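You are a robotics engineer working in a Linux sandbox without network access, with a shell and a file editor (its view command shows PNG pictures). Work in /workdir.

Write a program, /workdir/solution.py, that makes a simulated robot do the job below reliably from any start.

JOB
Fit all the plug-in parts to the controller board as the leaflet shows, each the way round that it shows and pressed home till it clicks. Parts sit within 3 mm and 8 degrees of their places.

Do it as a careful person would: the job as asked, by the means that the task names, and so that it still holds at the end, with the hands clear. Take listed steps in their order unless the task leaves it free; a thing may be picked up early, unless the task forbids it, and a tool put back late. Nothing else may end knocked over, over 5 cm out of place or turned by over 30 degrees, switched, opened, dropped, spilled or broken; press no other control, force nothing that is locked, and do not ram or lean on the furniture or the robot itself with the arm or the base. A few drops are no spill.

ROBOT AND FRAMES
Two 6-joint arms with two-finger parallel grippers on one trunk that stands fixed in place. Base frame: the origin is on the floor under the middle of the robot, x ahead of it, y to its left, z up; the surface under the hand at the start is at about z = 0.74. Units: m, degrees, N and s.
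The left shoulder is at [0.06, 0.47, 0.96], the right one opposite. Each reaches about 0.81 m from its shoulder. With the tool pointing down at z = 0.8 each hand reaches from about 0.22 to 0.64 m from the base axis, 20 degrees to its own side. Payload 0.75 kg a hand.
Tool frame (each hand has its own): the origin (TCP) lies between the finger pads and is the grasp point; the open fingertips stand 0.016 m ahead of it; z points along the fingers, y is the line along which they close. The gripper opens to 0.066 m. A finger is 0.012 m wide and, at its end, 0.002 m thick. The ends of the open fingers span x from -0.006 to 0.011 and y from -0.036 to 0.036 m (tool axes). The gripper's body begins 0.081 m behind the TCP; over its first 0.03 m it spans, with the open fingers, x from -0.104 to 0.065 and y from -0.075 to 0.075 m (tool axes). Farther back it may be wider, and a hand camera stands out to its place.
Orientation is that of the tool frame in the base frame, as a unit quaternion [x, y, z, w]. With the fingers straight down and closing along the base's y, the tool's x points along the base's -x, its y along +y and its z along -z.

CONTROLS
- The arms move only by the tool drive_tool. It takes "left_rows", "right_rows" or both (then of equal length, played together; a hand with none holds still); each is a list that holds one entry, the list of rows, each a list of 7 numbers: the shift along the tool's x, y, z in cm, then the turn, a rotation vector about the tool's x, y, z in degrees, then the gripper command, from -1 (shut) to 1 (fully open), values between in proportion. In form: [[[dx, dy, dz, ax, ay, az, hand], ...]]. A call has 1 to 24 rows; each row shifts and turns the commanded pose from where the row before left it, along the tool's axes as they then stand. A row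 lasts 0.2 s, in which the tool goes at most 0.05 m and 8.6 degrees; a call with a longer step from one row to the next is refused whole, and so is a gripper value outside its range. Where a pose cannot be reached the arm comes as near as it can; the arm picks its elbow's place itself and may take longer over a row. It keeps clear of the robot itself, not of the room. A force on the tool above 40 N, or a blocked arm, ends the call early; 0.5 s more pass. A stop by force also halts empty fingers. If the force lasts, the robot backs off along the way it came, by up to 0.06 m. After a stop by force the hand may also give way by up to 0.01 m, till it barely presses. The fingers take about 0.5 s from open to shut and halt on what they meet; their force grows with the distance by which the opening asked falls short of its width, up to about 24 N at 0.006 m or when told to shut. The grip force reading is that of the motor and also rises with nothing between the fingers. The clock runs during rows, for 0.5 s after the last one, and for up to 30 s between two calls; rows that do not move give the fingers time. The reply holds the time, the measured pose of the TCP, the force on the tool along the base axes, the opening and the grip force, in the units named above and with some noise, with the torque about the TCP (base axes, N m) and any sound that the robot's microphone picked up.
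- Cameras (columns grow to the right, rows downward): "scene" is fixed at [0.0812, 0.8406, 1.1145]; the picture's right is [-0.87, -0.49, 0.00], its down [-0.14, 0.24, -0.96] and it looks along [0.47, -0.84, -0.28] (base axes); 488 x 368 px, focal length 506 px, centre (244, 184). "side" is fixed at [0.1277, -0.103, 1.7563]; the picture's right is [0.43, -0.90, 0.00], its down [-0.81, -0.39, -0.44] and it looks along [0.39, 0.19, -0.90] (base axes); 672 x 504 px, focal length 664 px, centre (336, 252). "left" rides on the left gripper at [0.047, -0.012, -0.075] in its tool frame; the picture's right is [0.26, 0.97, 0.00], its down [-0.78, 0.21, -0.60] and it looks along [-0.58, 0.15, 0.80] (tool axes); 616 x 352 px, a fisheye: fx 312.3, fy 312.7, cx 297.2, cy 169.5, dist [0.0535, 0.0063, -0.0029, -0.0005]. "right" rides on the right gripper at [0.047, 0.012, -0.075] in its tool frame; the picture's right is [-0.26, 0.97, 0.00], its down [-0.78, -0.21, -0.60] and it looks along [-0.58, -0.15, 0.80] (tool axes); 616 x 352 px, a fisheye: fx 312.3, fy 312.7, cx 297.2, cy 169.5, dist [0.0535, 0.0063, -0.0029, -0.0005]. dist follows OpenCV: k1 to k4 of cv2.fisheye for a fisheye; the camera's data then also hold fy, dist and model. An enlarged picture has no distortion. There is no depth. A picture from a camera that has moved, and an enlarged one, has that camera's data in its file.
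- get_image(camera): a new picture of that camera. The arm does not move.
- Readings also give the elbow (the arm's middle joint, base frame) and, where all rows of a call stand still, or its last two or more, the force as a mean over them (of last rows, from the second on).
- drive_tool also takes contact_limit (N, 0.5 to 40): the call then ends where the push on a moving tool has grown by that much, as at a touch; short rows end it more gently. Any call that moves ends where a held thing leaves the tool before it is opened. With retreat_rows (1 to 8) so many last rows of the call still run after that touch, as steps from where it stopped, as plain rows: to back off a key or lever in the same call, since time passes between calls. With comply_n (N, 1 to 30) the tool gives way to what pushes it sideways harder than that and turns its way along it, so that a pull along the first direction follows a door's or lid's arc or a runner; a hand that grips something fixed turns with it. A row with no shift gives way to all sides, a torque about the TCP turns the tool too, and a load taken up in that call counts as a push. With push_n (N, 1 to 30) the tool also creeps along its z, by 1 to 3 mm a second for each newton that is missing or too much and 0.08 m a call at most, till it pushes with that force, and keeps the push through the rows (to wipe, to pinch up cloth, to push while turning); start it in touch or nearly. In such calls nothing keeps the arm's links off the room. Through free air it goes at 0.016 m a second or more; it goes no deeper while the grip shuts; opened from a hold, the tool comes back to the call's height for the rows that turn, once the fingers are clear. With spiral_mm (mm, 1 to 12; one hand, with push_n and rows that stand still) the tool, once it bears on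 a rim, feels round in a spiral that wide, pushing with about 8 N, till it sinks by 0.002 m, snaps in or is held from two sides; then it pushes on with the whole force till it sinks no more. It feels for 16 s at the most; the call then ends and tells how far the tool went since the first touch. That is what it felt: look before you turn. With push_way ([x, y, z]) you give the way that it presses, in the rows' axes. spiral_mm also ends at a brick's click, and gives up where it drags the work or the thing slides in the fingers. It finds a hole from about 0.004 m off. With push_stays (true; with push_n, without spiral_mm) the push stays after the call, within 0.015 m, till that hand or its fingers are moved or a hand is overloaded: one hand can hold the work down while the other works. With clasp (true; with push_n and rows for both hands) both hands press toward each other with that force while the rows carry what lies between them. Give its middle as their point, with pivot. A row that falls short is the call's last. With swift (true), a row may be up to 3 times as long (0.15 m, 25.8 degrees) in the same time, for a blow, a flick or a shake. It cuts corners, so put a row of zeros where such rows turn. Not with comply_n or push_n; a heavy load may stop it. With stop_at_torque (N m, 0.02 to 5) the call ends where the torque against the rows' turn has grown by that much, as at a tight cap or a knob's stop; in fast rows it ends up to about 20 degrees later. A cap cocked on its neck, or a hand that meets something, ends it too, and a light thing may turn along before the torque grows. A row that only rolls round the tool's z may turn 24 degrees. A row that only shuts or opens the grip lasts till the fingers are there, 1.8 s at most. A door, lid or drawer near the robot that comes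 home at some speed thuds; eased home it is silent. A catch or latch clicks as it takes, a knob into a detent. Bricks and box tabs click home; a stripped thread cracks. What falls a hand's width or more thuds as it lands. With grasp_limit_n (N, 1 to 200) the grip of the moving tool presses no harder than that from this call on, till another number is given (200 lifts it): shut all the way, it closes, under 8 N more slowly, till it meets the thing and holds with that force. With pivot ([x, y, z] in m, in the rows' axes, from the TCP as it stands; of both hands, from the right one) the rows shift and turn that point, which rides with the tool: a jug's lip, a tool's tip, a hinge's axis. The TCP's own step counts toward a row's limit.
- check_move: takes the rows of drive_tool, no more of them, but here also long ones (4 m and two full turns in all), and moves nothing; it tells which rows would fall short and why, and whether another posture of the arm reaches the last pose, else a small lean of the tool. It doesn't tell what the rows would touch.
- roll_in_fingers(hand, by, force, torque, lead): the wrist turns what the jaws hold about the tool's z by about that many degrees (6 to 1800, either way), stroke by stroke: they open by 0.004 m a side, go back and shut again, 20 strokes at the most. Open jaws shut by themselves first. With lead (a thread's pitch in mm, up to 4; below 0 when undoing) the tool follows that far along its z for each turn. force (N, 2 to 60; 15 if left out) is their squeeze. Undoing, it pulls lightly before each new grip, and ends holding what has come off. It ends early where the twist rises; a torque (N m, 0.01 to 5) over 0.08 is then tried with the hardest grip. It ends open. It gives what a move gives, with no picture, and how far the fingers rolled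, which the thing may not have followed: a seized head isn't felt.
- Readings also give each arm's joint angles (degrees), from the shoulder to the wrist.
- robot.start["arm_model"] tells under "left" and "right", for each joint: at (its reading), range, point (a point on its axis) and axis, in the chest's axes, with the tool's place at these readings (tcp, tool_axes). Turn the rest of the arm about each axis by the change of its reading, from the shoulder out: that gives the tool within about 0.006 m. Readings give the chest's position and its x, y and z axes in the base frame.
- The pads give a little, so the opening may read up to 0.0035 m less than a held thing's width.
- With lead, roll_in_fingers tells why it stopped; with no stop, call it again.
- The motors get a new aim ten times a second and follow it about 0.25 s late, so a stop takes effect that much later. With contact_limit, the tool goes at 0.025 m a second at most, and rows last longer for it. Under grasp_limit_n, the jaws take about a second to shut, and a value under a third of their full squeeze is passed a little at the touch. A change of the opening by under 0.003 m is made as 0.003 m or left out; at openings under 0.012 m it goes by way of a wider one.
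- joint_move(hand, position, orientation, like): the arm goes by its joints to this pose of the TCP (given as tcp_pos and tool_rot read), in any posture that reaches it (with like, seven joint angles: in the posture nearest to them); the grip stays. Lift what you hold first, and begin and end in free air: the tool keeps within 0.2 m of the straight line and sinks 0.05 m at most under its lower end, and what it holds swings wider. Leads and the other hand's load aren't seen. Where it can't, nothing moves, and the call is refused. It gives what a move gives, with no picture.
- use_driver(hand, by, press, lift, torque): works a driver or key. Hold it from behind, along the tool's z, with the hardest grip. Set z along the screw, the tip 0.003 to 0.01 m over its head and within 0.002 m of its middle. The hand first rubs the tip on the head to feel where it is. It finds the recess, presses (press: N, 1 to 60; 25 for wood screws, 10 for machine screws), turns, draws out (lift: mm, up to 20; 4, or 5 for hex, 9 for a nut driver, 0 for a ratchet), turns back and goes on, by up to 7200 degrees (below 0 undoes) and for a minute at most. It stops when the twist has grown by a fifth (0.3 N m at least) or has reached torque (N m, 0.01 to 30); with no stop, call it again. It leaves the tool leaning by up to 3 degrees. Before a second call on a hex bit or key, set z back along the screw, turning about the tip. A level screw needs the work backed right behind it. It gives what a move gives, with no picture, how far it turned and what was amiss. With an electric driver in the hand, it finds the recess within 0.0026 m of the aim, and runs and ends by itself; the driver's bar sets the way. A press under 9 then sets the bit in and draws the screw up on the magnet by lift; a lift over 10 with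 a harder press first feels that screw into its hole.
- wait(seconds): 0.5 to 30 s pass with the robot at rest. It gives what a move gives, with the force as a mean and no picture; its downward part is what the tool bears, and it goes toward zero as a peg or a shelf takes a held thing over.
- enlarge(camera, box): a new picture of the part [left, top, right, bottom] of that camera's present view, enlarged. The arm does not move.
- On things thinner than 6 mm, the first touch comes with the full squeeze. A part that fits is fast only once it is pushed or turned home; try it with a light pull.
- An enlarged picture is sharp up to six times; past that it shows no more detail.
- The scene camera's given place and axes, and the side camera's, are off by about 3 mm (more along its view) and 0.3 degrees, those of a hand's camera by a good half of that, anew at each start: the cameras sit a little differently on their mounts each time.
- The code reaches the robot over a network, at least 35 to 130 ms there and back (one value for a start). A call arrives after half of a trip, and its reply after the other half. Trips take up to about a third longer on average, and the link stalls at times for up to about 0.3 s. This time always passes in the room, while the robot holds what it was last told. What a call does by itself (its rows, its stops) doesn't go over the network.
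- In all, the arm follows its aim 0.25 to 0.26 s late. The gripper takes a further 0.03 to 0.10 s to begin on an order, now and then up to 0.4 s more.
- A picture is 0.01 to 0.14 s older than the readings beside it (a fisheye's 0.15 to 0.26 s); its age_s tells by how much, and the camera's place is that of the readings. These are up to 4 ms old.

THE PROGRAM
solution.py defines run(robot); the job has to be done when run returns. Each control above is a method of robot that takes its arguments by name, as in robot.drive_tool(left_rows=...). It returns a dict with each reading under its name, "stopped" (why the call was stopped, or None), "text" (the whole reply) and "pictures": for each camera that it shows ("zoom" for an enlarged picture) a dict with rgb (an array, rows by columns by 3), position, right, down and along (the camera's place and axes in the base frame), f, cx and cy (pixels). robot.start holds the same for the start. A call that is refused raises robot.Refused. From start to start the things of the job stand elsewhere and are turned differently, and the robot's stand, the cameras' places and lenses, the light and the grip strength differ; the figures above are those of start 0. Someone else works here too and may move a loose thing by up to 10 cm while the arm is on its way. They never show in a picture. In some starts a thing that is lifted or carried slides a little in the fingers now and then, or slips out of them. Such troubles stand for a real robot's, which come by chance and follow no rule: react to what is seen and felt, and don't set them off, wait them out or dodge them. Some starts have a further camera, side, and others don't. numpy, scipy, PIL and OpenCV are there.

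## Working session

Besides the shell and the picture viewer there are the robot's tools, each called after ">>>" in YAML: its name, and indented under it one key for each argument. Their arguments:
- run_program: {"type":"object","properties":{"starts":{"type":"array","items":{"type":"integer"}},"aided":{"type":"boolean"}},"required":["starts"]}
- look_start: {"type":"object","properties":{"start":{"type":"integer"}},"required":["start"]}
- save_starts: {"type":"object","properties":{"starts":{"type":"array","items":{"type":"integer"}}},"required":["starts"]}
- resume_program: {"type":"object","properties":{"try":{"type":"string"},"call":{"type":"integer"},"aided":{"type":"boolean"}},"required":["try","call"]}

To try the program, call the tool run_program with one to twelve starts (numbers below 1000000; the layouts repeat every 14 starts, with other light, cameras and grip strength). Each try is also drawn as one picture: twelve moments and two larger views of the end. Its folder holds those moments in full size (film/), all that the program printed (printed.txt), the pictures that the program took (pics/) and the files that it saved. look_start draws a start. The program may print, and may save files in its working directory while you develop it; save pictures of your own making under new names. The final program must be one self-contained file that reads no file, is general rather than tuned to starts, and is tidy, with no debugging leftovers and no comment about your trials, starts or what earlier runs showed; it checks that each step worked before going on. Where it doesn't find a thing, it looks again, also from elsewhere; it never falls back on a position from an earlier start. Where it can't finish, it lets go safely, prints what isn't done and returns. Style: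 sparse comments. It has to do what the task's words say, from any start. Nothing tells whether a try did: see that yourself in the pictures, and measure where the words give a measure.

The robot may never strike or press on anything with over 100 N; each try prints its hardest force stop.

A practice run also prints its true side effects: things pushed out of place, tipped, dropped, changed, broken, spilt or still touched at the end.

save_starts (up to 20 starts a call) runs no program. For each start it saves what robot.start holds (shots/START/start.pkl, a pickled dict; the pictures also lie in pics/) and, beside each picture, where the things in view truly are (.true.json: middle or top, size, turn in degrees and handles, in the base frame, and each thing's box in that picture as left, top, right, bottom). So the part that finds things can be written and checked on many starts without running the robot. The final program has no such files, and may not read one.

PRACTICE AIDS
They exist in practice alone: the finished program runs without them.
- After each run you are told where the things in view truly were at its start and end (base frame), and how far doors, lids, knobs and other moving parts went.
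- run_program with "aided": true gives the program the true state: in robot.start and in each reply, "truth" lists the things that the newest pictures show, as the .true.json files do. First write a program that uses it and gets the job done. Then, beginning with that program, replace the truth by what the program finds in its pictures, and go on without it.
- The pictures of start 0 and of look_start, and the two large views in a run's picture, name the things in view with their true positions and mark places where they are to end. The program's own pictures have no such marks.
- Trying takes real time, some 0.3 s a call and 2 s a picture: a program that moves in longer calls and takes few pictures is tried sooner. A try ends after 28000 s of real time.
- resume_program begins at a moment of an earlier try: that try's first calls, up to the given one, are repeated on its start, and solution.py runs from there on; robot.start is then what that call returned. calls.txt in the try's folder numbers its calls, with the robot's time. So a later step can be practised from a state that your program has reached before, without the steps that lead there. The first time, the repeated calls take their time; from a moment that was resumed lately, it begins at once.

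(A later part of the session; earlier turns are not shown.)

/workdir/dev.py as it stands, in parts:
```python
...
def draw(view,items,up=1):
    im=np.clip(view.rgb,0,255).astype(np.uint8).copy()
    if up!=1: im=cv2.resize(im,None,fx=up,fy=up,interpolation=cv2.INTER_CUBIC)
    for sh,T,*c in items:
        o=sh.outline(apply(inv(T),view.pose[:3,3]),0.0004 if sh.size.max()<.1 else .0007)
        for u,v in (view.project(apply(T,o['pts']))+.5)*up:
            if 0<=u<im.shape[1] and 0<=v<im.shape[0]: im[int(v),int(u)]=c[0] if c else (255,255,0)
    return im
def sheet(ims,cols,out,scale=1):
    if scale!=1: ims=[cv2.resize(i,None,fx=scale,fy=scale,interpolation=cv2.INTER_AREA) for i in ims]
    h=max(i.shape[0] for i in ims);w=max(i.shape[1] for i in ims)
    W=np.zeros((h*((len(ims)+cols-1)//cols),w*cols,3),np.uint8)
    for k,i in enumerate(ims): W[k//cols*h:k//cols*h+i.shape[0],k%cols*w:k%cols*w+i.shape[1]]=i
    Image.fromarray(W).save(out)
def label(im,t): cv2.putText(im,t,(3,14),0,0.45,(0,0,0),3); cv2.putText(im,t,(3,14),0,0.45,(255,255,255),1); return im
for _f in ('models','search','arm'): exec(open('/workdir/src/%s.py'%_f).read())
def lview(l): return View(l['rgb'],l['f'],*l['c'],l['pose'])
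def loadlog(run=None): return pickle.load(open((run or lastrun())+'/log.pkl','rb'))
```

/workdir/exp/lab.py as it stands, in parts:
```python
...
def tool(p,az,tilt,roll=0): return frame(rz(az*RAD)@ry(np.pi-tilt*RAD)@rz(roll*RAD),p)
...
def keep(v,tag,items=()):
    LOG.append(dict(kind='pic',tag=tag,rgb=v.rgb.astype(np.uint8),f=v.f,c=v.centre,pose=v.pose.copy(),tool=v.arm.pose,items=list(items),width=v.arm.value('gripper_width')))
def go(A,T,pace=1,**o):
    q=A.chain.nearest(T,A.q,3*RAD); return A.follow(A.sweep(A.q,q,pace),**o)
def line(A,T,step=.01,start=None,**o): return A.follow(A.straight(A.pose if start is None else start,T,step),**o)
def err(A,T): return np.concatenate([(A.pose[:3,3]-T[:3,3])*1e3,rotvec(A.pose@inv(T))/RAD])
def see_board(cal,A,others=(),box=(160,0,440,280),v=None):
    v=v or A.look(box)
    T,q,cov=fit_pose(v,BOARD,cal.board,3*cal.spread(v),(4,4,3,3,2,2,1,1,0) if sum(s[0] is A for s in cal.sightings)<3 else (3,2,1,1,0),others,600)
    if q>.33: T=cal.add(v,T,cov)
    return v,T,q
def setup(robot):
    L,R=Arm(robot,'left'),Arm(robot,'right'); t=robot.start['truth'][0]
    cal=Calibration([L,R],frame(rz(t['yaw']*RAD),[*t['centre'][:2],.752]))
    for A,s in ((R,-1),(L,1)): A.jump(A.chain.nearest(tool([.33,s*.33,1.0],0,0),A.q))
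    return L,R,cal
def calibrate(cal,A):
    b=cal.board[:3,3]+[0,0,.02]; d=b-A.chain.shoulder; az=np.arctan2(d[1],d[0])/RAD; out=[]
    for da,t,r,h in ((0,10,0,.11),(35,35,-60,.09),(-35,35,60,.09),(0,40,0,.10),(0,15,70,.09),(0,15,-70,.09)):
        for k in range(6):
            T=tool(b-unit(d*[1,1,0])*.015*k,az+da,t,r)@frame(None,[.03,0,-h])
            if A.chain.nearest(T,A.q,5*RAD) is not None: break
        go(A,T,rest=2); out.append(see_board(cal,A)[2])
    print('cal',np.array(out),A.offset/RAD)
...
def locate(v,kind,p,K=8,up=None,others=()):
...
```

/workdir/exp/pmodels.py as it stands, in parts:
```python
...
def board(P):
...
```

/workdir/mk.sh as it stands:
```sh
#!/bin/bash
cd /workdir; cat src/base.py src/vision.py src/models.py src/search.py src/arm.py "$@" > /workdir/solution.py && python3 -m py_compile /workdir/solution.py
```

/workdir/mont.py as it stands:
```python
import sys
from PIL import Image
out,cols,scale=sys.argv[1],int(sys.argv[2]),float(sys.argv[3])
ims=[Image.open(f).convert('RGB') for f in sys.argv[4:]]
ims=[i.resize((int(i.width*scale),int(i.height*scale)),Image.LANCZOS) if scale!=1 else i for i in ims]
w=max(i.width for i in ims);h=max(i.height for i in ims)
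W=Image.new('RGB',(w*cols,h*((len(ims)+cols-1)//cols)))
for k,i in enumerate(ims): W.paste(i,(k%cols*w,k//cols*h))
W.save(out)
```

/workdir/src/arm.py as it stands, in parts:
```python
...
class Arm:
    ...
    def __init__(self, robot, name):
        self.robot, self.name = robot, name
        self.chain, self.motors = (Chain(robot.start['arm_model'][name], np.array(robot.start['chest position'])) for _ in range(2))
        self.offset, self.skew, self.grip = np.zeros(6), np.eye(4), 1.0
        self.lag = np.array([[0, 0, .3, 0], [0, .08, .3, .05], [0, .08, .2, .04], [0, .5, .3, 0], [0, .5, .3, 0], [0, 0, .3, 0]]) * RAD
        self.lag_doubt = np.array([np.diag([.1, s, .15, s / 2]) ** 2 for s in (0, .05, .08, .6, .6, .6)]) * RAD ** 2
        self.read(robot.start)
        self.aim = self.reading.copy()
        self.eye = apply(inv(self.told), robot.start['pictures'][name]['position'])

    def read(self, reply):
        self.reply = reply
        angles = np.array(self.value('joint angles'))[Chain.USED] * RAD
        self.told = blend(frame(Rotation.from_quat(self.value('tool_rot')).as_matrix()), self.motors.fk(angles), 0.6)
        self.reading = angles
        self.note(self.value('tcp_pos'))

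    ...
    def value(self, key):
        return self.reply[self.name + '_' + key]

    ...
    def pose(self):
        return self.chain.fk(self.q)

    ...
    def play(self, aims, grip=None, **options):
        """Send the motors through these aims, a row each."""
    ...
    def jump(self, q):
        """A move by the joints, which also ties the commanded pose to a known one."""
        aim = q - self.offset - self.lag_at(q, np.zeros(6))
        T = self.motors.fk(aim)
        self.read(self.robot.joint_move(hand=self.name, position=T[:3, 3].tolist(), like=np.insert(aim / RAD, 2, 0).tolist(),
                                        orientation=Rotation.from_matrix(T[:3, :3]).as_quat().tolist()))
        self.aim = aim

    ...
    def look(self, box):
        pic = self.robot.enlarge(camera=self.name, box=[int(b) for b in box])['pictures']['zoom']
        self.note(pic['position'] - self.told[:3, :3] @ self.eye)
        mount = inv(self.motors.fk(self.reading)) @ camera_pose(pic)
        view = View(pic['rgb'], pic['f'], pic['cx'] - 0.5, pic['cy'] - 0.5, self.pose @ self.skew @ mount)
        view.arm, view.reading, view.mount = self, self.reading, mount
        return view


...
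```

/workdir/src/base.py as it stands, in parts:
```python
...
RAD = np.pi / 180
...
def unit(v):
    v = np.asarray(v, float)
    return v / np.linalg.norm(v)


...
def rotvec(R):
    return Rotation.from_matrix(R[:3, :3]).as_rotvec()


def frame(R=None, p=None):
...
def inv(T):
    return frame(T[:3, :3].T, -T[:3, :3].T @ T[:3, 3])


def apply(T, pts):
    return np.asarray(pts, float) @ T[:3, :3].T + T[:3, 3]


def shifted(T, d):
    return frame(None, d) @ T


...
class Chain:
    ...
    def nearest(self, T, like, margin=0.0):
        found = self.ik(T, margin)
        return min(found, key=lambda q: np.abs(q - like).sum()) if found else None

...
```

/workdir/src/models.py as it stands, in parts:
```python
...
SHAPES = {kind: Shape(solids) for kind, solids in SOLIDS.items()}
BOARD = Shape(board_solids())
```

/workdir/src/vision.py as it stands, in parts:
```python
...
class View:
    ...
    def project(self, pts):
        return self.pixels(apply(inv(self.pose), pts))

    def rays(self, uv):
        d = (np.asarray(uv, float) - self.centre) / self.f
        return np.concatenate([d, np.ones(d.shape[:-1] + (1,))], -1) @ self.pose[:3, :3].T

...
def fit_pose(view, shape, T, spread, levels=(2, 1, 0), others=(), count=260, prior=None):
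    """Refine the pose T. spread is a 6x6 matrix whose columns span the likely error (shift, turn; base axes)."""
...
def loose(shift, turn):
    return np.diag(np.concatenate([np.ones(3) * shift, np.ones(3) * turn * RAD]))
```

View /workdir/tmp/a.png

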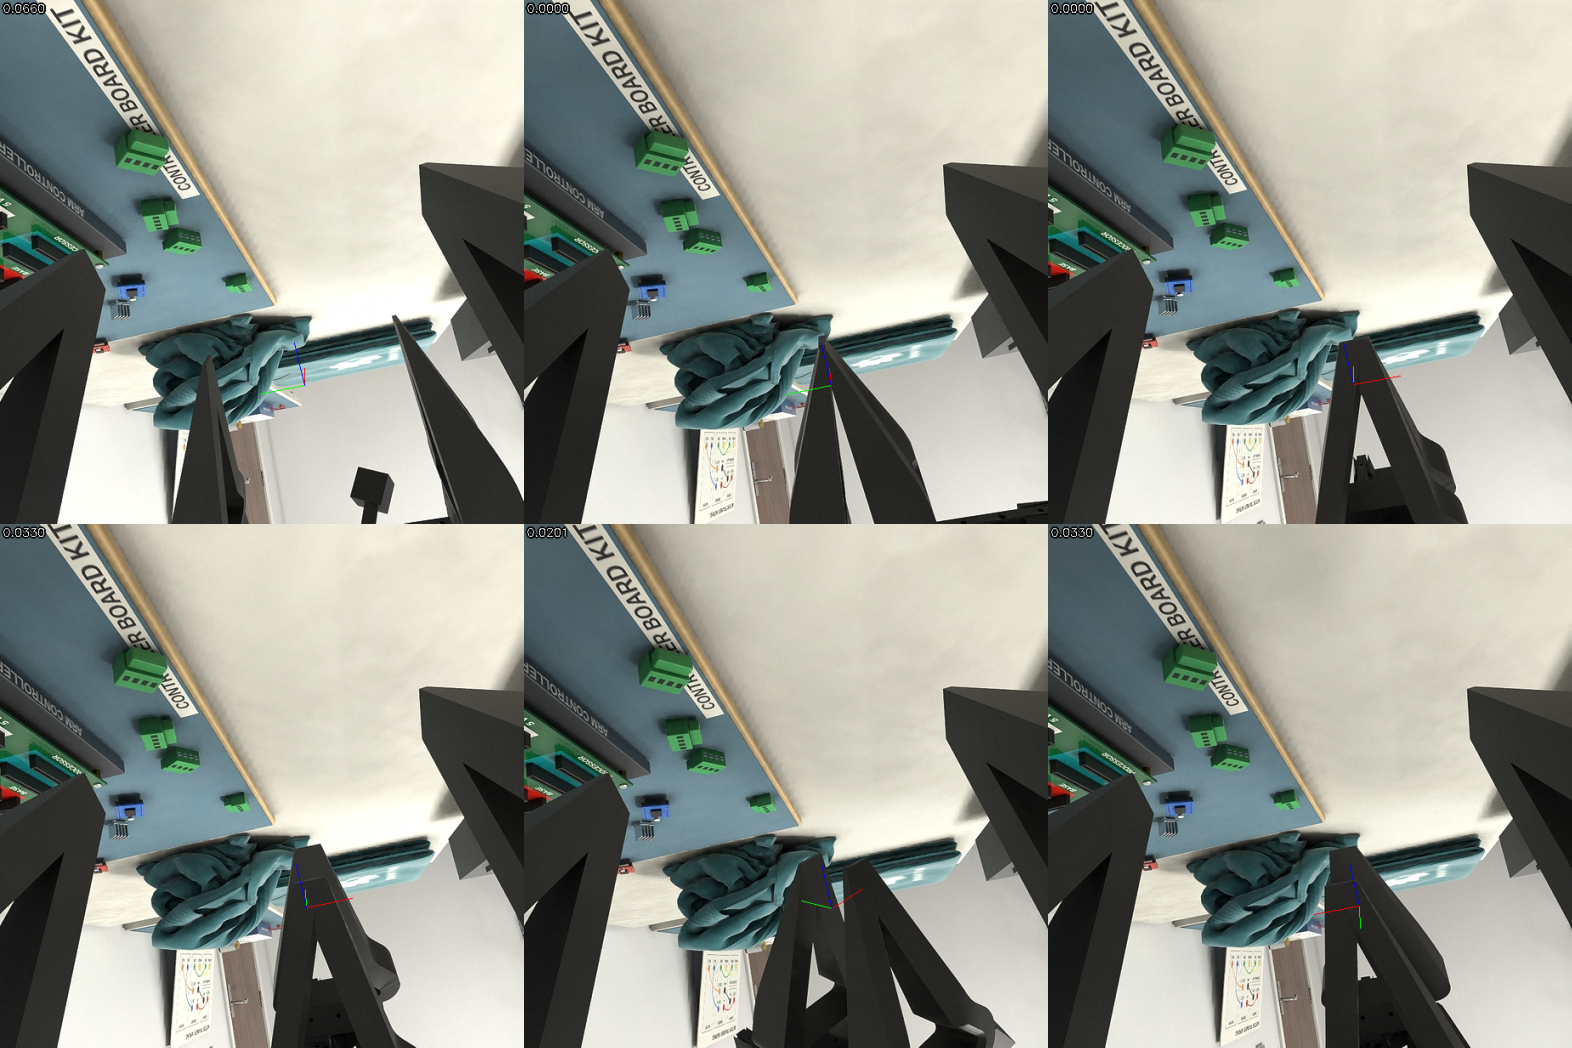

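View /workdir/tmp/b.png

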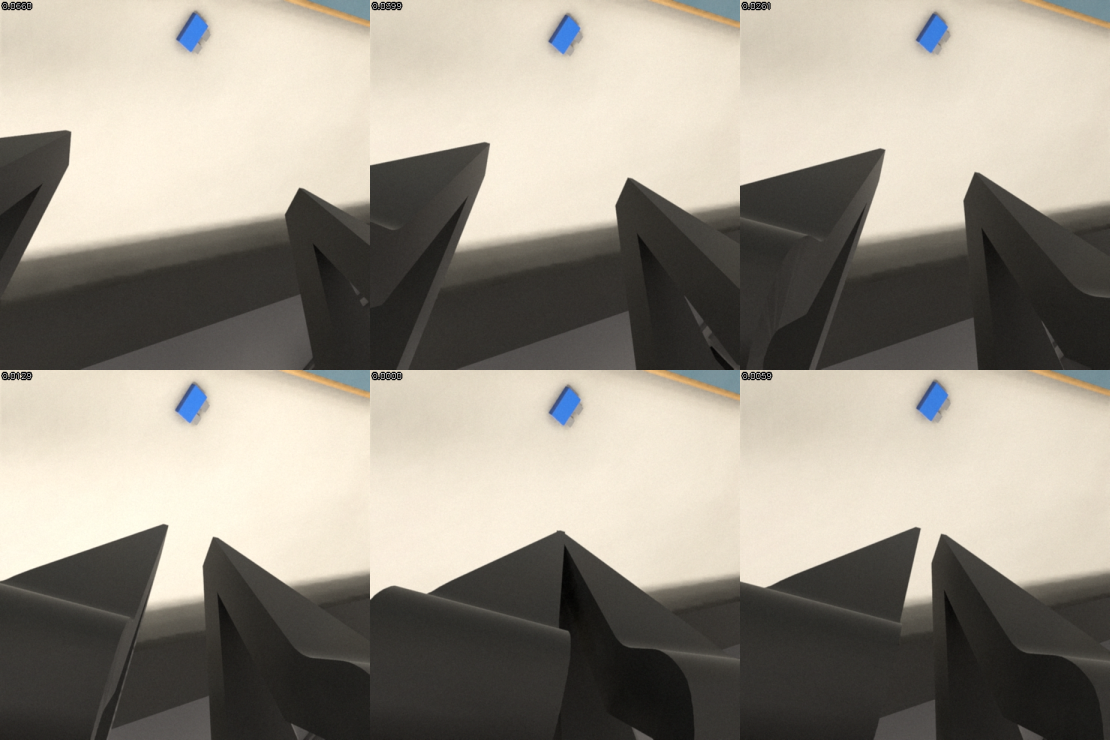

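```bash
cd /workdir && cat > tmp/fg2.py <<'EOF'
exec(open('dev.py').read())
L=loadlog('runs/014_start0')
F=[l for l in L if l['kind']=='pic' and l['tag']=='fingers']; O=[l for l in L if l['kind']=='pic' and l['tag']=='own'][6:]
def ray(l,uv,T): 
    v=lview(l); return apply(inv(T),v.pose[:3,3])*1e3, T[:3,:3].T@v.rays(np.array(uv,float))
def onp(l,uv,T,k,val):
    e,d=ray(l,uv,T); return np.round(e+d*(val-e[k])/d[k],1)
def s1(i,u,v): return ((u-524*(i%3))/.85,(v-524*(i//3))/.85)
T=F[2]['items'][0][1]; print('eye',ray(F[2],(0,0),T)[0])
for p in ((1340,343),(1368,336),(1316,523),(1421,432),(1452,460),(1360,378)): print(p,onp(F[2],s1(2,*p),T,1,0),onp(F[2],s1(2,*p),T,1,5))
T=F[1]['items'][0][1]; print('eye',ray(F[1],(0,0),T)[0])
for p in ((823,337),(790,523),(806,430),(845,523),(912,440),(935,520),(858,475),(831,385)): print(p,onp(F[1],s1(1,*p),T,0,0),onp(F[1],s1(1,*p),T,0,15))
# own view: two widths give depth
def s2(i,u,v): return ((u-370*(i%3))/.6,(v-370*(i//3))/.6)
P=O[::2]+[O[-2]]
def tri2(obs,sg):
    A=np.zeros((3,3));b=np.zeros(3)
    for i,u,v in obs:
        e,d=ray(P[i],s2(i,u,v),P[i]['tool']); e=e-[0,sg*P[i]['width']*500,0]; d=unit(d); M=np.eye(3)-np.outer(d,d); A+=M;b+=M@e
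    return np.round(np.linalg.solve(A,b),1)
print('tipA',tri2([(0,71,131),(1,490,143),(2,885,149),(3,168,525),(5,920,528)],-1),tri2([(0,299,188),(1,628,178),(2,975,172),(3,213,537),(5,941,534)],1))
print('tipB',tri2([(0,69,165),(1,485,175),(2,880,181)],-1),tri2([(0,285,214),(1,616,206),(2,964,201),(3,203,566),(5,932,563)],1))
print('apex',tri2([(0,42,184),(1,467,197),(2,866,203)],-1),tri2([(0,313,243),(1,637,233),(2,982,227),(3,218,592),(5,944,589)],1))
print('knee',tri2([(2,1083,294),(3,304,655),(4,624,646),(5,1018,651)],1), tri2([(3,132,618),(4,570,633),(5,900,623)],-1))
print('sh',tri2([(4,393,586),(3,2,581)],-1))
EOF
python3 tmp/fg2.py; python3 mont.py tmp/a.png 4 0.55 $(ls runs/006_start0/pics/*zoom*.png | head -8); ls runs/006_start0/pics | head -30 | tr '\n' ' '
```

```text
eye [  14.4447 -159.6291   70.626 ]
(1340, 343) [-1.2  0.  15.9] [-1.7  5.  14.1]
(1368, 336) [ 8.4  0.  16.3] [ 8.2  5.  14.6]
(1316, 523) [-26.5  -0.  -53. ] [-27.7   5.  -56.9]
(1421, 432) [ 19.    0.  -22.5] [ 19.1   5.  -25.4]
(1452, 460) [ 27.6   0.  -35.6] [ 28.    5.  -38.9]
(1360, 378) [2.6 0.  2. ] [ 2.2  5.  -0.2]
eye [-161.3995  -11.4027   70.1984]
(823, 337) [ 0.  -1.2 18. ] [15.  -0.2 13.1]
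(790, 523) [  0.   27.3 -52.1] [ 15.   30.9 -63.4]
(806, 430) [  0.   12.4 -14.9] [ 15.   14.6 -22.8]
(845, 523) [  0.    6.8 -55.9] [ 15.    8.5 -67.6]
(912, 440) [  0.  -23.4 -26.3] [ 15.  -24.5 -35.2]
(935, 520) [  0.  -26.  -60.7] [ 15.  -27.3 -72.9]
(858, 475) [  0.   -2.1 -36.5] [ 15.   -1.2 -46.4]
(831, 385) [ 0.  -0.1  0.3] [15.   1.  -6.2]
tipA [ 8.3 -0.1 17. ] [ 8.3  0.1 16.3]
tipB [-1.   0.4 15.4] [-1.6  0.3 16.5]
apex [ 1.6 -2.  -1.1] [ 2.2  1.9 -1.3]
knee [ 21.1   3.9 -40.5] [ 29.6  -7.  -49.8]
sh [-24.5 -45.9  18.3]
000_left.json 000_left.png 000_right.json 000_right.png 000_scene.json 000_scene.png 000_side.json 000_side.png 004_zoom.json 004_zoom.png 005_zoom.json 005_zoom.png 007_zoom.json 007_zoom.png 008_zoom.json 008_zoom.png 011_zoom.json 011_zoom.png 012_zoom.json 012_zoom.png 014_zoom.json 014_zoom.png 015_zoom.json 015_zoom.png 018_zoom.json 018_zoom.png 019_zoom.json 019_zoom.png 021_zoom.json 021_zoom.png 
```

View /workdir/tmp/a.png

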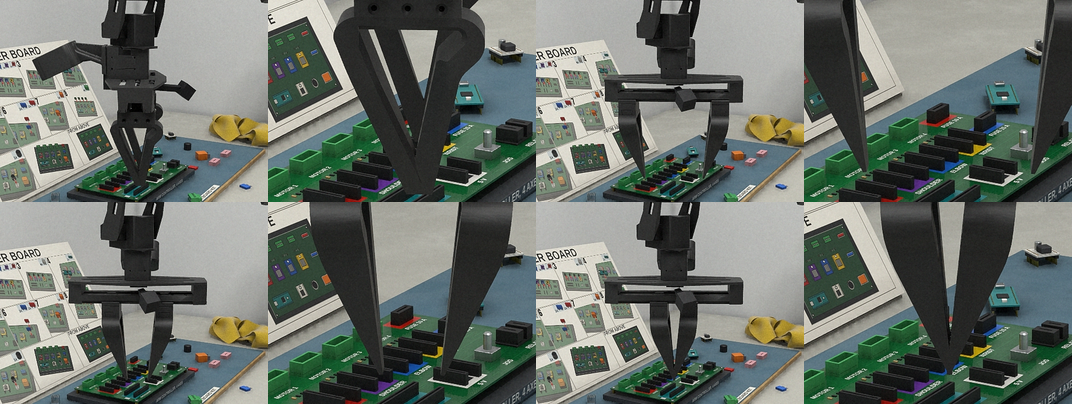

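```bash
cd /workdir
cat > tmp/fr.py <<'EOF'
exec(open('dev.py').read())
L=[l for l in loadlog('runs/014_start0') if l['kind']=='move' and l['h']=='left']
f=lambda a:' '.join('%5.2f'%x for x in a/RAD)
for l in L[-18:]:
    print(len(l['aims']),'| moved',f(l['q']-l['q0']),'| aim step',f(l['aims'][-1]-l['a0']),'| q-aim',f(l['q']-l['aims'][-1]))
EOF
python3 tmp/fr.py
```

```text
3 | moved -0.18 -0.51 -2.72  1.03  2.96 -1.73 | aim step -0.52 -2.31 -2.63  1.28  2.63 -2.10 | q-aim  0.32  2.23  1.38 -0.06  0.04  0.30
8 | moved -0.01  1.38  1.39 -0.96 -2.24  1.84 | aim step  0.28  3.19  2.17 -0.99 -2.40  2.12 | q-aim  0.03  0.42  0.60 -0.03  0.20  0.02
3 | moved -0.02  0.00 -0.32  0.09 -0.09 -0.22 | aim step  0.00 -0.93 -0.80 -0.03 -0.05 -0.56 | q-aim  0.01  1.35  1.08  0.09  0.16  0.36
2 | moved -0.16 -0.85 -1.50  0.88  2.09 -1.70 | aim step -0.47 -1.80 -1.62  1.03  2.17 -1.68 | q-aim  0.31  2.30  1.19 -0.05  0.09  0.34
8 | moved -0.03  1.09  2.01 -0.67 -3.00  1.51 | aim step  0.28  3.22  2.11 -0.98 -2.41  2.06 | q-aim  0.00  0.18  1.09  0.26 -0.51 -0.21
3 | moved -0.02  0.05  0.05  0.01  0.08 -0.02 | aim step  0.00  0.05 -0.85 -0.03  0.10 -0.48 | q-aim -0.02  0.17  2.00  0.30 -0.53  0.25
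3 | moved  0.13 -0.89 -3.67  1.39  3.99 -2.23 | aim step  0.65 -2.62 -3.40  1.34  3.80 -2.01 | q-aim -0.53  1.91  1.73  0.34 -0.34  0.03
8 | moved  0.16  1.07  1.87 -0.93 -2.56  1.86 | aim step -0.00  3.17  2.06 -0.94 -2.39  2.04 | q-aim -0.36 -0.19  1.53  0.36 -0.50 -0.14
3 | moved -0.00  0.61 -0.77  0.14  0.67 -0.35 | aim step  0.00  0.12 -0.61 -0.01  0.02 -0.48 | q-aim -0.37  0.31  1.36  0.51  0.15 -0.01
3 | moved  0.02 -3.39  2.33  0.18  0.43 -0.57 | aim step -0.02 -4.93  2.69  0.34  0.81 -0.57 | q-aim -0.33  1.86  1.00  0.34 -0.23 -0.01
8 | moved -0.00  1.52  1.80 -1.12 -2.60  1.93 | aim step -0.00  3.29  1.34 -1.01 -2.32  2.08 | q-aim -0.32  0.09  1.46  0.24 -0.51 -0.16
3 | moved  0.03  0.21 -0.44  0.13  0.21 -0.24 | aim step  0.00  0.03 -0.61 -0.03 -0.02 -0.47 | q-aim -0.30  0.27  1.63  0.39 -0.27  0.06
3 | moved  0.01 -0.74 -2.48  1.00  2.76 -1.75 | aim step  0.13 -2.45 -2.39  1.05  2.60 -1.59 | q-aim -0.42  1.98  1.54  0.35 -0.11 -0.10
8 | moved  0.02  1.53  1.39 -0.75 -2.17  1.81 | aim step -0.00  3.32  1.92 -0.99 -2.27  2.05 | q-aim -0.39  0.19  1.02  0.59  0.00 -0.34
3 | moved  0.01  0.11  0.05 -0.46 -0.72  0.49 | aim step  0.00 -0.97 -0.61 -0.00 -0.05  0.02 | q-aim -0.38  1.27  1.67  0.13 -0.68  0.13
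3 | moved  0.01 -2.55 -0.36  0.98  2.65 -1.73 | aim step -0.02 -3.06 -0.65  1.02  2.34 -2.12 | q-aim -0.36  1.78  1.96  0.09 -0.36  0.52
8 | moved -0.00  1.47  1.40 -0.74 -2.51  1.40 | aim step -0.00  3.29  1.97 -1.00 -2.31  2.07 | q-aim -0.35 -0.05  1.39  0.34 -0.55 -0.15
3 | moved -0.01  0.05  0.07  0.00 -0.14 -0.02 | aim step  0.00  0.05 -0.61 -0.01 -0.02 -0.47 | q-aim -0.37 -0.04  2.07  0.36 -0.67  0.30
```

```bash
cd /workdir && cat > src/hand.py <<'EOF'


# ---------------------------------------------------------------- the hand's shape

TIP = np.array([0.0035, 0, 0.0162])
# sections of a finger (mm): z, x from, x to, inner face, outer face
FINGER = np.array([(16.2, -1.3, 8.3, 0, 1.2), (-25, -16, 20, 3.7, 18.5), (-38, -21, 29, 4.5, 24), (-52, -27, 30.5, 5, 27), (-74, -28, 26, 8, 27)]) / 1000


def finger_sections(width, side):
    return np.array([[(x, side * (width / 2 + y), z) for x in (x0, x1) for y in (y0, y1)] for z, x0, x1, y0, y1 in FINGER])


def finger_mask(view, tool, width):
    """Zero where the fingers stand in the picture."""
    mask = np.ones(view.rgb.shape[:2], np.uint8)
    for side in (1, -1):
        uv = view.project(apply(tool, finger_sections(width, side)[:4]))
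        for k in range(3):
            cv2.fillConvexPoly(mask, cv2.convexHull(np.clip(uv[k:k + 2].reshape(-1, 2), -3e4, 3e4).astype(np.int32)), 0)
    return cv2.erode(mask, np.ones((9, 9), np.uint8))
EOF
python3 - <<'EOF'
s=open('/workdir/src/arm.py').read()
s=s.replace("        view.arm, view.reading, view.mount = self, self.reading, mount\n","        view.arm, view.reading, view.mount = self, self.reading, mount\n        view.seen = finger_mask(view, self.pose, self.value('gripper_width'))\n")
s=s.replace("[[0, 0, .3, 0], [0, .08, .3, .05], [0, .08, .2, .04], [0, .5, .3, 0], [0, .5, .3, 0], [0, 0, .3, 0]]","[[0, 0, .28, 0], [0, .11, .3, .055], [0, .33, .15, .04], [0, .5, .2, 0], [0, 0, .2, 0], [0, 0, .2, 0]]")
open('/workdir/src/arm.py','w').write(s)
EOF
sed -i 's#src/arm.py#src/hand.py src/arm.py#' mk.sh; sed -i "s/'search','arm'/'search','hand','arm'/" dev.py
cat >> exp/lab.py <<'EOF'
def grip_for(w): return float(np.clip(w/.033-1,-1,1))
def grasp(az,tilt,p,flip=0): return tool(np.array(p)/1000,az,tilt,flip)@frame(None,-TIP)
def truth(robot,name,k=0): return np.array([t for t in robot.start['truth'] if name in t['name']][k]['centre'])
def inspect(A,kind,p,up=None):
    d=p-A.chain.shoulder; az=np.arctan2(d[1],d[0])/RAD
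    for t in range(5,50,5):
        T=tool(p,az,t)@frame(None,[.004,0,-.045])
        if A.chain.nearest(T,A.q,5*RAD) is not None: break
    go(A,shifted(T,[0,0,.04]),rest=0,grip=1); line(A,T,.02); v=A.look([215,25,395,205])
    T,q=locate(v,kind,p,up=up); keep(v,'part',[(kind,T)]); print(kind,'q %.2f'%q,(apply(T,SHAPES[kind].middle)-p)*1e3,T[2,:3]); return T
def in_hand(A,kind,H,tag='held',box=(215,25,395,205)):
    v=A.look(box); T,q,c=fit_pose(v,SHAPES[kind],A.pose@H,loose(.002,6),(3,2,2,1,1,0,0),count=400); keep(v,tag,[(kind,T)])
    N=inv(A.pose)@T; m=SHAPES[kind].middle; print(tag,'q %.2f'%q,'slid',(apply(N,m)-apply(H,m))*1e3,rotvec(N@inv(H))/RAD,'w',A.value('gripper_width')); return N,v
def rel(S,T): D=inv(S)@T; return np.concatenate([D[:3,3]*1e3,rotvec(D)/RAD])
def say(A): return {k:v for k,v in A.reply.items() if k not in('text','truth') and v is not None and not k.startswith(('left','right','chest','pict'))}
def extra(A): return [l for l in A.reply['text'].split('\n') if not l.startswith(('left','right','chest','time'))]
EOF
cat > exp/e7.py <<'EOF'
def main(robot):
    L,R,cal=setup(robot); calibrate(cal,L); A=L
    kind='blue driver'; P=inspect(A,kind,truth(robot,kind),Z)
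    S=cal.board@frame(None,[0,.006,.02405])
    G=grasp(90,35,[0,0,7.5]); T=P@G
    go(A,shifted(T,[0,0,.04]),grip=grip_for(.036)); line(A,shifted(T,[0,0,.012]),.01,rest=2); print('pre',err(A,shifted(T,[0,0,.012])))
    line(A,T,.004,rest=2); print('at',err(A,T))
    H=inv(A.pose)@P; H,_=in_hand(A,kind,H,'before')
    A.play([A.aim]*4,-1); H,_=in_hand(A,kind,H,'shut')
    line(A,shifted(A.pose,[0,0,.07]),.02); H,_=in_hand(A,kind,H,'lifted')
    go(A,shifted(S@inv(H),[0,0,.05])); line(A,shifted(S@inv(H),[0,0,.016]),.01,rest=2)
    H,v=in_hand(A,kind,H,'over'); v,B,q=see_board(cal,A,[(SHAPES[kind],A.pose@H)]); keep(v,'board',[('board',B)]); print(q,rel(cal.board,B))
    for k in range(3):
        line(A,shifted(S@inv(H),[0,0,.010]),.004,rest=2); print('hover',rel(S,A.pose@H))
    for z in (7,4,1,-2,-5,-10,-15,-20):
        line(A,shifted(S@inv(H),[0,0,z/1000]),.002,start=shifted(S@inv(H),[0,0,z/1000+.003]),rest=2); print(z,rel(S,A.pose@H),A.value('ft_force'),extra(A))
        if z in (1,-10): H,v=in_hand(A,kind,H,'down'); print(rel(S,A.pose@H))
    H,v=in_hand(A,kind,H,'down'); print(rel(S,A.pose@H))
EOF
cat > tmp/show.py <<'EOF'
exec(open('dev.py').read())
import sys
run=sys.argv[1] if len(sys.argv)>1 and sys.argv[1]!='-' else None
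P=[l for l in loadlog(run) if l['kind']=='pic']
if len(sys.argv)>2: P=eval('P['+sys.argv[2]+']')
ims=[]
for l in P:
    v=lview(l); im=draw(v,[(BOARD if k=='board' else SHAPES[k],T) for k,T in l['items']]); m=finger_mask(v,l['tool'],l['width'])
    im[cv2.morphologyEx(m,cv2.MORPH_GRADIENT,np.ones((2,2)))>0]=(255,0,255); ims.append(label(im,l['tag']))
c=4 if len(ims)<13 else 6
sheet(ims,c,'tmp/a.png',float(sys.argv[3]) if len(sys.argv)>3 else 2.5/c)
EOF
./mk.sh exp/lab.py exp/e7.py
```

```text
(no output)
```

>>> run_program:
  starts: [0]
  aided: true

```text
start 0: the program ran to its end; ended at 70 s after 44 calls; force stops 0; side effects: cb driver2 is still touched; picture: runs/015_start0/film.png
truly, at the start (base frame, m): controller board middle [0.559, 0.03, 0.772], turned -90.0 degrees; red driver module middle [0.631, 0.382, 0.759], turned 159.0 degrees; heat sink middle [0.547, 0.268, 0.76], turned 129.0 degrees; green terminal plug middle [0.445, 0.16, 0.758], turned -56.0 degrees; purple driver module middle [0.617, 0.273, 0.759], turned 42.0 degrees; heat sink middle [0.673, 0.327, 0.76], turned 122.0 degrees; green terminal plug middle [0.424, 0.044, 0.758], turned 131.0 degrees; blue driver module middle [0.513, 0.221, 0.759], turned -23.0 degrees; heat sink middle [0.611, 0.216, 0.76], turned 135.0 degrees; green terminal plug middle [0.442, 0.112, 0.758], turned 76.0 degrees; yellow driver module middle [0.673, 0.24, 0.759], turned 44.0 degrees; heat sink middle [0.643, 0.169, 0.76], turned -150.0 degrees; green terminal plug middle [0.428, 0.276, 0.758], turned -90.0 degrees; teal processor module middle [0.614, -0.166, 0.759], turned 124.0 degrees; white regulator module middle [0.646, -0.303, 0.761], turned -125.0 degrees;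 orange relay middle [0.509, -0.191, 0.76], turned 132.0 degrees
truly, at the end (base frame, m): controller board middle [0.559, 0.03, 0.772], turned -90.0 degrees; red driver module middle [0.631, 0.382, 0.759], turned 159.0 degrees; heat sink middle [0.547, 0.268, 0.76], turned 129.0 degrees; green terminal plug middle [0.445, 0.16, 0.758], turned -56.0 degrees; purple driver module middle [0.617, 0.273, 0.759], turned 41.0 degrees; heat sink middle [0.673, 0.327, 0.76], turned 122.0 degrees; green terminal plug middle [0.424, 0.044, 0.758], turned 131.0 degrees; blue driver module middle [0.571, 0.029, 0.79], turned -90.0 degrees; heat sink middle [0.611, 0.216, 0.76], turned 135.0 degrees; green terminal plug middle [0.442, 0.112, 0.758], turned 76.0 degrees; yellow driver module middle [0.673, 0.24, 0.759], turned 44.0 degrees; heat sink middle [0.643, 0.169, 0.76], turned -150.0 degrees; green terminal plug middle [0.428, 0.276, 0.758], turned -90.0 degrees; teal processor module middle [0.614, -0.167, 0.759], turned 124.0 degrees; white regulator module middle [0.646, -0.303, 0.761], turned -125.0 degrees; orange relay middle [0.509, -0.191, 0.76], turned 132.0 degrees
cal [0.57 0.53 0.53 0.49 0.57 0.55] [ 0.21 -0.    0.03 -1.69  0.85 -0.95]
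blue driver q 0.60 [-0.15 -0.08 -0.19] [ 0.03 -0.01  1.  ]
pre [ 0.74 -0.93 -0.69 -0.37 -0.07  0.08]
at [-0.89  0.7  -3.15  0.29  0.27  0.05]
before q 0.41 slid [ 0.01 -0.17 -0.71] [-1.87 -0.29  0.95] w 0.036
shut q 0.39 slid [-0.3   1.6   0.43] [-0.16 -0.14  0.08] w 0.0224
lifted q 0.46 slid [0.97 0.02 1.22] [ 0.74  1.24 -0.98] w 0.0224
over q 0.38 slid [-0.01 -0.15  0.23] [0.38 0.21 0.06] w 0.0224
0.4504748799220203 [-0.11 -0.05  0.    0.02 -0.03  0.01]
hover [ 0.13  0.33  9.96 -0.24 -0.2   0.01]
hover [-0.3   0.09 10.66  0.14 -0.07  0.12]
hover [ 0.21 -0.02 10.54  0.13 -0.05 -0.08]
7 [ 1.95  1.02  8.34  0.3  -0.35 -0.17] [-0.9, 2.6, 0.6] []
4 [ 0.05  1.62  6.93  0.5  -0.15  0.36] [-2.0, 1.1, 2.4] []
1 [0.16 1.13 5.9  0.28 0.11 0.08] [-3.4, 3.8, 4.5] []
down q 0.37 slid [ 0.01 -0.1  -0.03] [ 0.26 -0.06  0.11] w 0.0224
[ 0.28  1.35  5.81  0.34 -0.04 -0.16]
-2 [ 0.43  1.25  5.83  0.42 -0.23  0.08] [-8.9, 9.4, 7.6] []
-5 [0.67 1.55 5.69 0.9  0.13 0.5 ] [-8.9, 4.9, 13.6] []
-10 [0.62 1.6  5.54 0.8  0.07 0.27] [-13.2, 10.7, 16.1] []
down q 0.37 slid [-0.09  0.09 -0.06] [ 0.35 -0.3  -0.12] w 0.0224
[ 0.48  1.87  5.39  1.1  -0.29  0.15]
-15 [ 1.38  6.2   5.31  1.52 -0.35  0.36] [-9.6, 9.2, 14.0] []
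-20 [ 2.07  7.2   5.34  1.83 -0.52  0.34] [-10.1, 8.5, 21.1] []
down q 0.33 slid [ 0.01  0.13 -0.59] [-0.3   1.61  0.48] w 0.0224
[ 1.75  6.6   5.53  0.22 -0.    0.13]
```

```bash
cd /workdir && python3 tmp/show.py; head -c 1500 $(ls -d runs/* | tail -1)/printed.txt
```

```text
cal [0.57 0.53 0.53 0.49 0.57 0.55] [ 0.21 -0.    0.03 -1.69  0.85 -0.95]
blue driver q 0.60 [-0.15 -0.08 -0.19] [ 0.03 -0.01  1.  ]
pre [ 0.74 -0.93 -0.69 -0.37 -0.07  0.08]
at [-0.89  0.7  -3.15  0.29  0.27  0.05]
before q 0.41 slid [ 0.01 -0.17 -0.71] [-1.87 -0.29  0.95] w 0.036
shut q 0.39 slid [-0.3   1.6   0.43] [-0.16 -0.14  0.08] w 0.0224
lifted q 0.46 slid [0.97 0.02 1.22] [ 0.74  1.24 -0.98] w 0.0224
over q 0.38 slid [-0.01 -0.15  0.23] [0.38 0.21 0.06] w 0.0224
0.4504748799220203 [-0.11 -0.05  0.    0.02 -0.03  0.01]
hover [ 0.13  0.33  9.96 -0.24 -0.2   0.01]
hover [-0.3   0.09 10.66  0.14 -0.07  0.12]
hover [ 0.21 -0.02 10.54  0.13 -0.05 -0.08]
7 [ 1.95  1.02  8.34  0.3  -0.35 -0.17] [-0.9, 2.6, 0.6] []
4 [ 0.05  1.62  6.93  0.5  -0.15  0.36] [-2.0, 1.1, 2.4] []
1 [0.16 1.13 5.9  0.28 0.11 0.08] [-3.4, 3.8, 4.5] []
down q 0.37 slid [ 0.01 -0.1  -0.03] [ 0.26 -0.06  0.11] w 0.0224
[ 0.28  1.35  5.81  0.34 -0.04 -0.16]
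-2 [ 0.43  1.25  5.83  0.42 -0.23  0.08] [-8.9, 9.4, 7.6] []
-5 [0.67 1.55 5.69 0.9  0.13 0.5 ] [-8.9, 4.9, 13.6] []
-10 [0.62 1.6  5.54 0.8  0.07 0.27] [-13.2, 10.7, 16.1] []
down q 0.37 slid [-0.09  0.09 -0.06] [ 0.35 -0.3  -0.12] w 0.0224
[ 0.48  1.87  5.39  1.1  -0.29  0.15]
-15 [ 1.38  6.2   5.31  1.52 -0.35  0.36] [-9.6, 9.2, 14.0] []
-20 [ 2.07  7.2   5.34  1.83 -0.52  0.34] [-10.1, 8.5, 21.1] []
down q 0.33 slid [ 0.01  0.13 -0.59] [-0.3   1.61  0.48] w 0.0224
[ 1.75  6.6   5.53  0.22 -0.    0.13]
```

View /workdir/tmp/a.png

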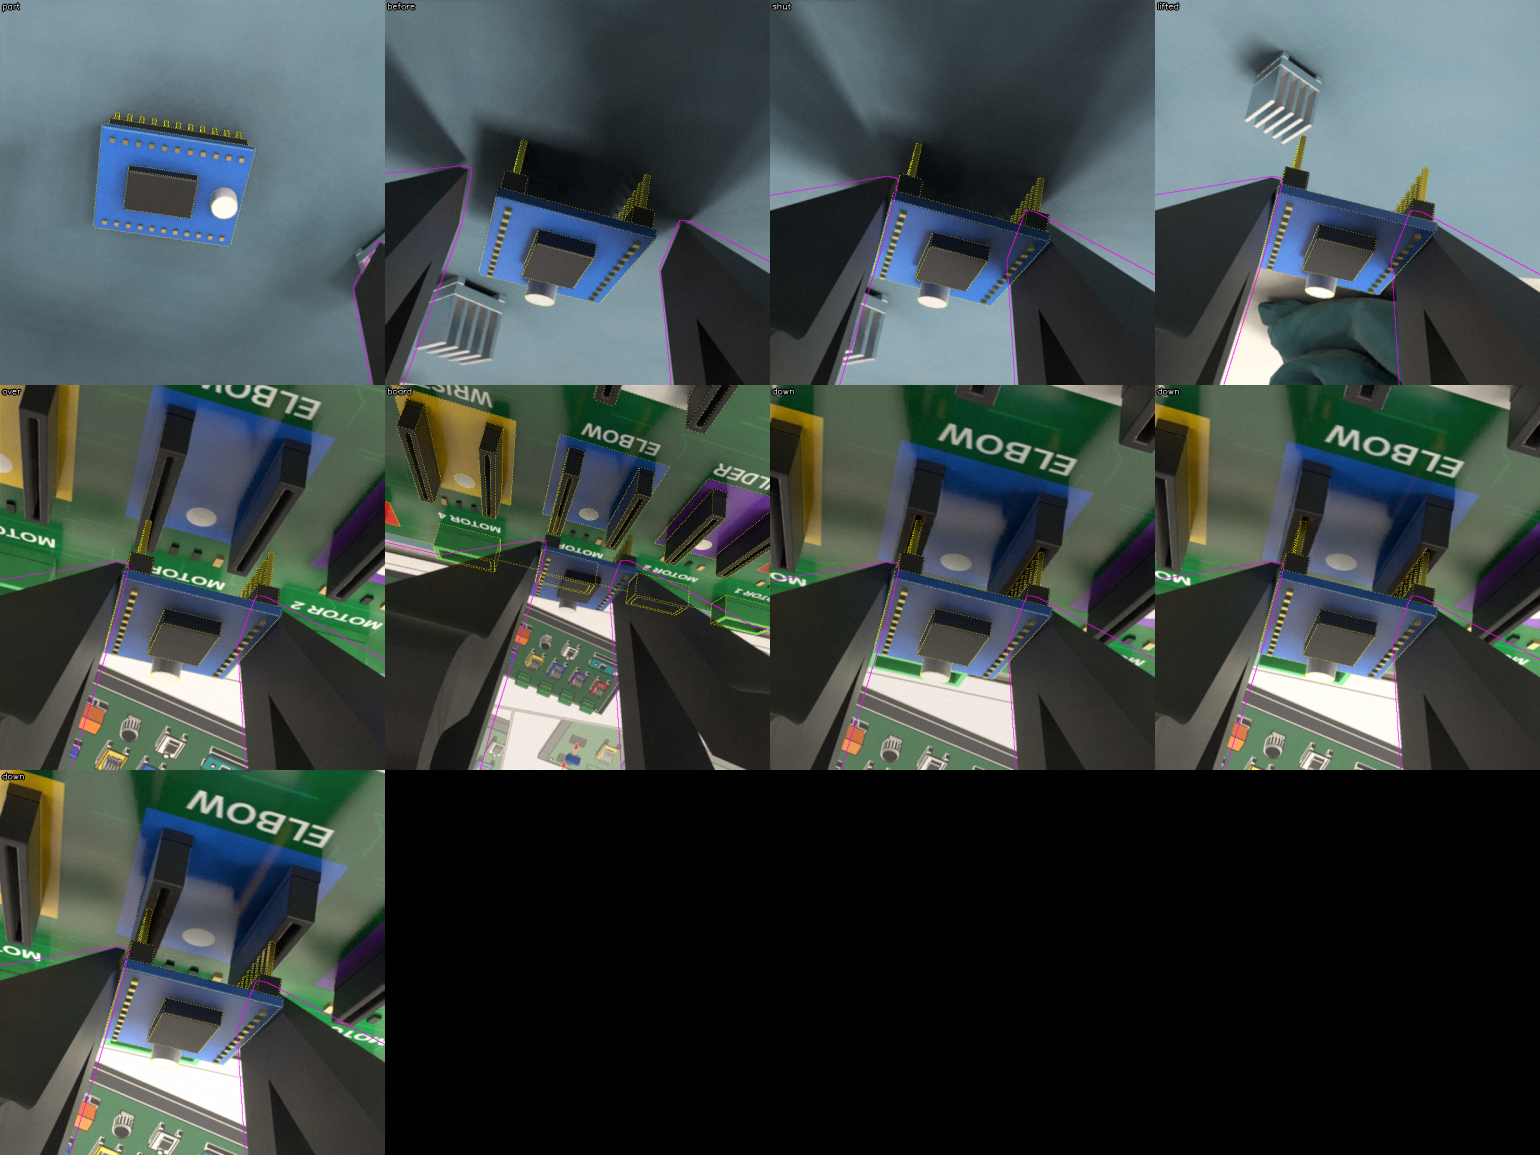

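```bash
cd /workdir
cat >> exp/lab.py <<'EOF'
def pick(A,kind,P,G,w):
    T=P@G
    go(A,shifted(T,[0,0,.04]),grip=grip_for(w)); line(A,shifted(T,[0,0,.012]),.01,rest=2); line(A,shifted(T,[0,0,.001]),.004,rest=2); print('at',err(A,T))
    H=inv(A.pose)@P; H[1,3]-=apply(H,SHAPES[kind].middle)[1]; A.play([A.aim]*4,-1)
    line(A,shifted(A.pose,[0,0,.07]),.02); return in_hand(A,kind,H,'lifted')[0]
def raw(A,rows,**o):
    A.read(A.robot.drive_tool(**{A.name+'_rows':[rows]},**o)); A.aim=A.reading.copy()
EOF
cat > exp/e8.py <<'EOF'
def main(robot):
    L,R,cal=setup(robot); calibrate(cal,L); A=L
    kind='blue driver'; P=inspect(A,kind,truth(robot,kind),Z)
    S=cal.board@frame(None,[0,.006,.02405])
    H=pick(A,kind,P,grasp(90,35,[0,0,7.5]),.036)
    go(A,shifted(S@inv(H),[0,0,.05])); rng=np.random.default_rng(0)
    for k in range(7):
        line(A,shifted(S@inv(H),[0,0,.016]),.01,rest=2); see_board(cal,A,[(SHAPES[kind],A.pose@H)])
        for z in (.010,.008): line(A,shifted(S@inv(H),[0,0,z]),.004,rest=2)
        print('hover',rel(S,A.pose@H)); t=A.reply['time']
        raw(A,[[0,0,0,0,0,0,-1]]*3,push_n=(5,5,5,8,8,8,15)[k],spiral_mm=(2,3,4)[k%3],push_way=(A.pose[:3,:3].T@-Z).tolist())
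        print('%.1f'%(A.reply['time']-t),rel(S,A.pose@H),A.value('ft_force'),extra(A),say(A))
        H,v=in_hand(A,kind,H,'down')
        up=A.pose[:3,:3].T@Z*1.0
        raw(A,[[*up,0,0,0,-1]]*4); print('up',rel(S,A.pose@H)[:3],extra(A)); A.jump(A.q); H,v=in_hand(A,kind,H,'up')
        if A.value('gripper_width')<.01: break
EOF
./mk.sh exp/lab.py exp/e8.py
```

```text
(no output)
```

>>> run_program:
  starts: [0]
  aided: true

```text
start 0: the program ran to its end; ended at 101 s after 43 calls; force stops 0; side effects: cb driver2 is still touched; picture: runs/016_start0/film.png
truly, at the start (base frame, m): controller board middle [0.559, 0.03, 0.772], turned -90.0 degrees; red driver module middle [0.631, 0.382, 0.759], turned 159.0 degrees; heat sink middle [0.547, 0.268, 0.76], turned 129.0 degrees; green terminal plug middle [0.445, 0.16, 0.758], turned -56.0 degrees; purple driver module middle [0.617, 0.273, 0.759], turned 42.0 degrees; heat sink middle [0.673, 0.327, 0.76], turned 122.0 degrees; green terminal plug middle [0.424, 0.044, 0.758], turned 131.0 degrees; blue driver module middle [0.513, 0.221, 0.759], turned -23.0 degrees; heat sink middle [0.611, 0.216, 0.76], turned 135.0 degrees; green terminal plug middle [0.442, 0.112, 0.758], turned 76.0 degrees; yellow driver module middle [0.673, 0.24, 0.759], turned 44.0 degrees; heat sink middle [0.643, 0.169, 0.76], turned -150.0 degrees; green terminal plug middle [0.428, 0.276, 0.758], turned -90.0 degrees; teal processor module middle [0.614, -0.166, 0.759], turned 124.0 degrees; white regulator module middle [0.646, -0.303, 0.761], turned -125.0 degrees; orange relay middle [0.509, -0.191, 0.76], turned 132.0 degrees
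truly, at the end (base frame, m): controller board middle [0.559, 0.03, 0.772], turned -90.0 degrees; red driver module middle [0.631, 0.382, 0.759], turned 159.0 degrees; heat sink middle [0.547, 0.268, 0.76], turned 129.0 degrees; green terminal plug middle [0.445, 0.16, 0.758], turned -56.0 degrees; purple driver module middle [0.617, 0.273, 0.759], turned 41.0 degrees; heat sink middle [0.673, 0.327, 0.76], turned 122.0 degrees; green terminal plug middle [0.424, 0.044, 0.758], turned 131.0 degrees; blue driver module middle [0.556, 0.037, 0.798], turned -93.0 degrees; heat sink middle [0.611, 0.216, 0.76], turned 135.0 degrees; green terminal plug middle [0.442, 0.112, 0.758], turned 76.0 degrees; yellow driver module middle [0.673, 0.24, 0.759], turned 44.0 degrees; heat sink middle [0.643, 0.169, 0.76], turned -150.0 degrees; green terminal plug middle [0.428, 0.276, 0.758], turned -90.0 degrees; teal processor module middle [0.614, -0.166, 0.759], turned 124.0 degrees; white regulator module middle [0.646, -0.303, 0.761], turned -125.0 degrees; orange relay middle [0.509, -0.191, 0.76], turned 132.0 degrees
cal [0.58 0.53 0.53 0.49 0.57 0.54] [ 0.21  0.03 -0.06 -1.68  0.83 -0.93]
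blue driver q 0.60 [-0.47  0.34 -0.08] [ 0.03 -0.    1.  ]
at [ 0.17  0.13  0.54 -0.07  0.07 -0.04]
lifted q 0.47 slid [-0.29  0.11 -0.29] [-2.16 -0.2   0.77] w 0.0224
hover [ 0.01 -0.1   7.31  0.06 -0.06  0.3 ]
17.4 [-0.2   0.6   3.51  0.52 -0.61  1.18] [-8.8, 0.3, 11.7] ['the left tool went since the first touch: [-0.0008, 0.0002, -0.0022]'] {'time': 73.2, 'the left tool went since the first touch': [-0.0008, 0.0002, -0.0022]}
down q 0.38 slid [-0.08 -0.1   0.13] [ 0.92 -0.1   0.39] w 0.0224
up [-12.63   2.81  13.65] []
up q 0.39 slid [ 0.81 -0.36  1.35] [ 6.7   0.24 -4.01] w 0.0221
hover [-0.22  0.17  9.06  0.11 -0.01 -0.1 ]
17.6 [-0.24  0.02  2.36  3.47 -0.66 -0.88] [8.1, -8.0, 5.4] ['the left tool went since the first touch: [-0.0022, 0.0005, -0.0036]'] {'time': 97.9, 'the left tool went since the first touch': [-0.0022, 0.0005, -0.0036]}
down q 0.38 slid [-0.3  -0.07 -0.97] [ 0.11 -0.35 -0.93] w 0.0221
up [ -7.1  -10.19  13.78] []
up q 0.39 slid [-1.23 -0.01  0.41] [  3.99 -18.56  -3.28] w 0.0224
Traceback (most recent call last):
  File "solution.py", line 853, in run
    try: main(robot)
         ~~~~^^^^^^^
  File "solution.py", line 886, in main
    line(A,shifted(S@inv(H),[0,0,.016]),.01,rest=2); see_board(cal,A,[(SHAPES[kind],A.pose@H)])
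    ~~~~^^^^^^^^^^^^^^^^^^^^^^^^^^^^^^^^^^^^^^^^^^^
  File "solution.py", line 819, in line
    def line(A,T,step=.01,start=None,**o): return A.follow(A.straight(A.pose if start is None else start,T,step),**o)
                                                  ~~~~~~~~^^^^^^^^^^^^^^^^^^^^^^^^^^^^^^^^^^^^^^^^^^^^^^^^^^^^^^^^^^^
  File "solution.py", line 720, in follow
    for q in path:
             ^^^^
TypeError: iteration over a 0-d array
```

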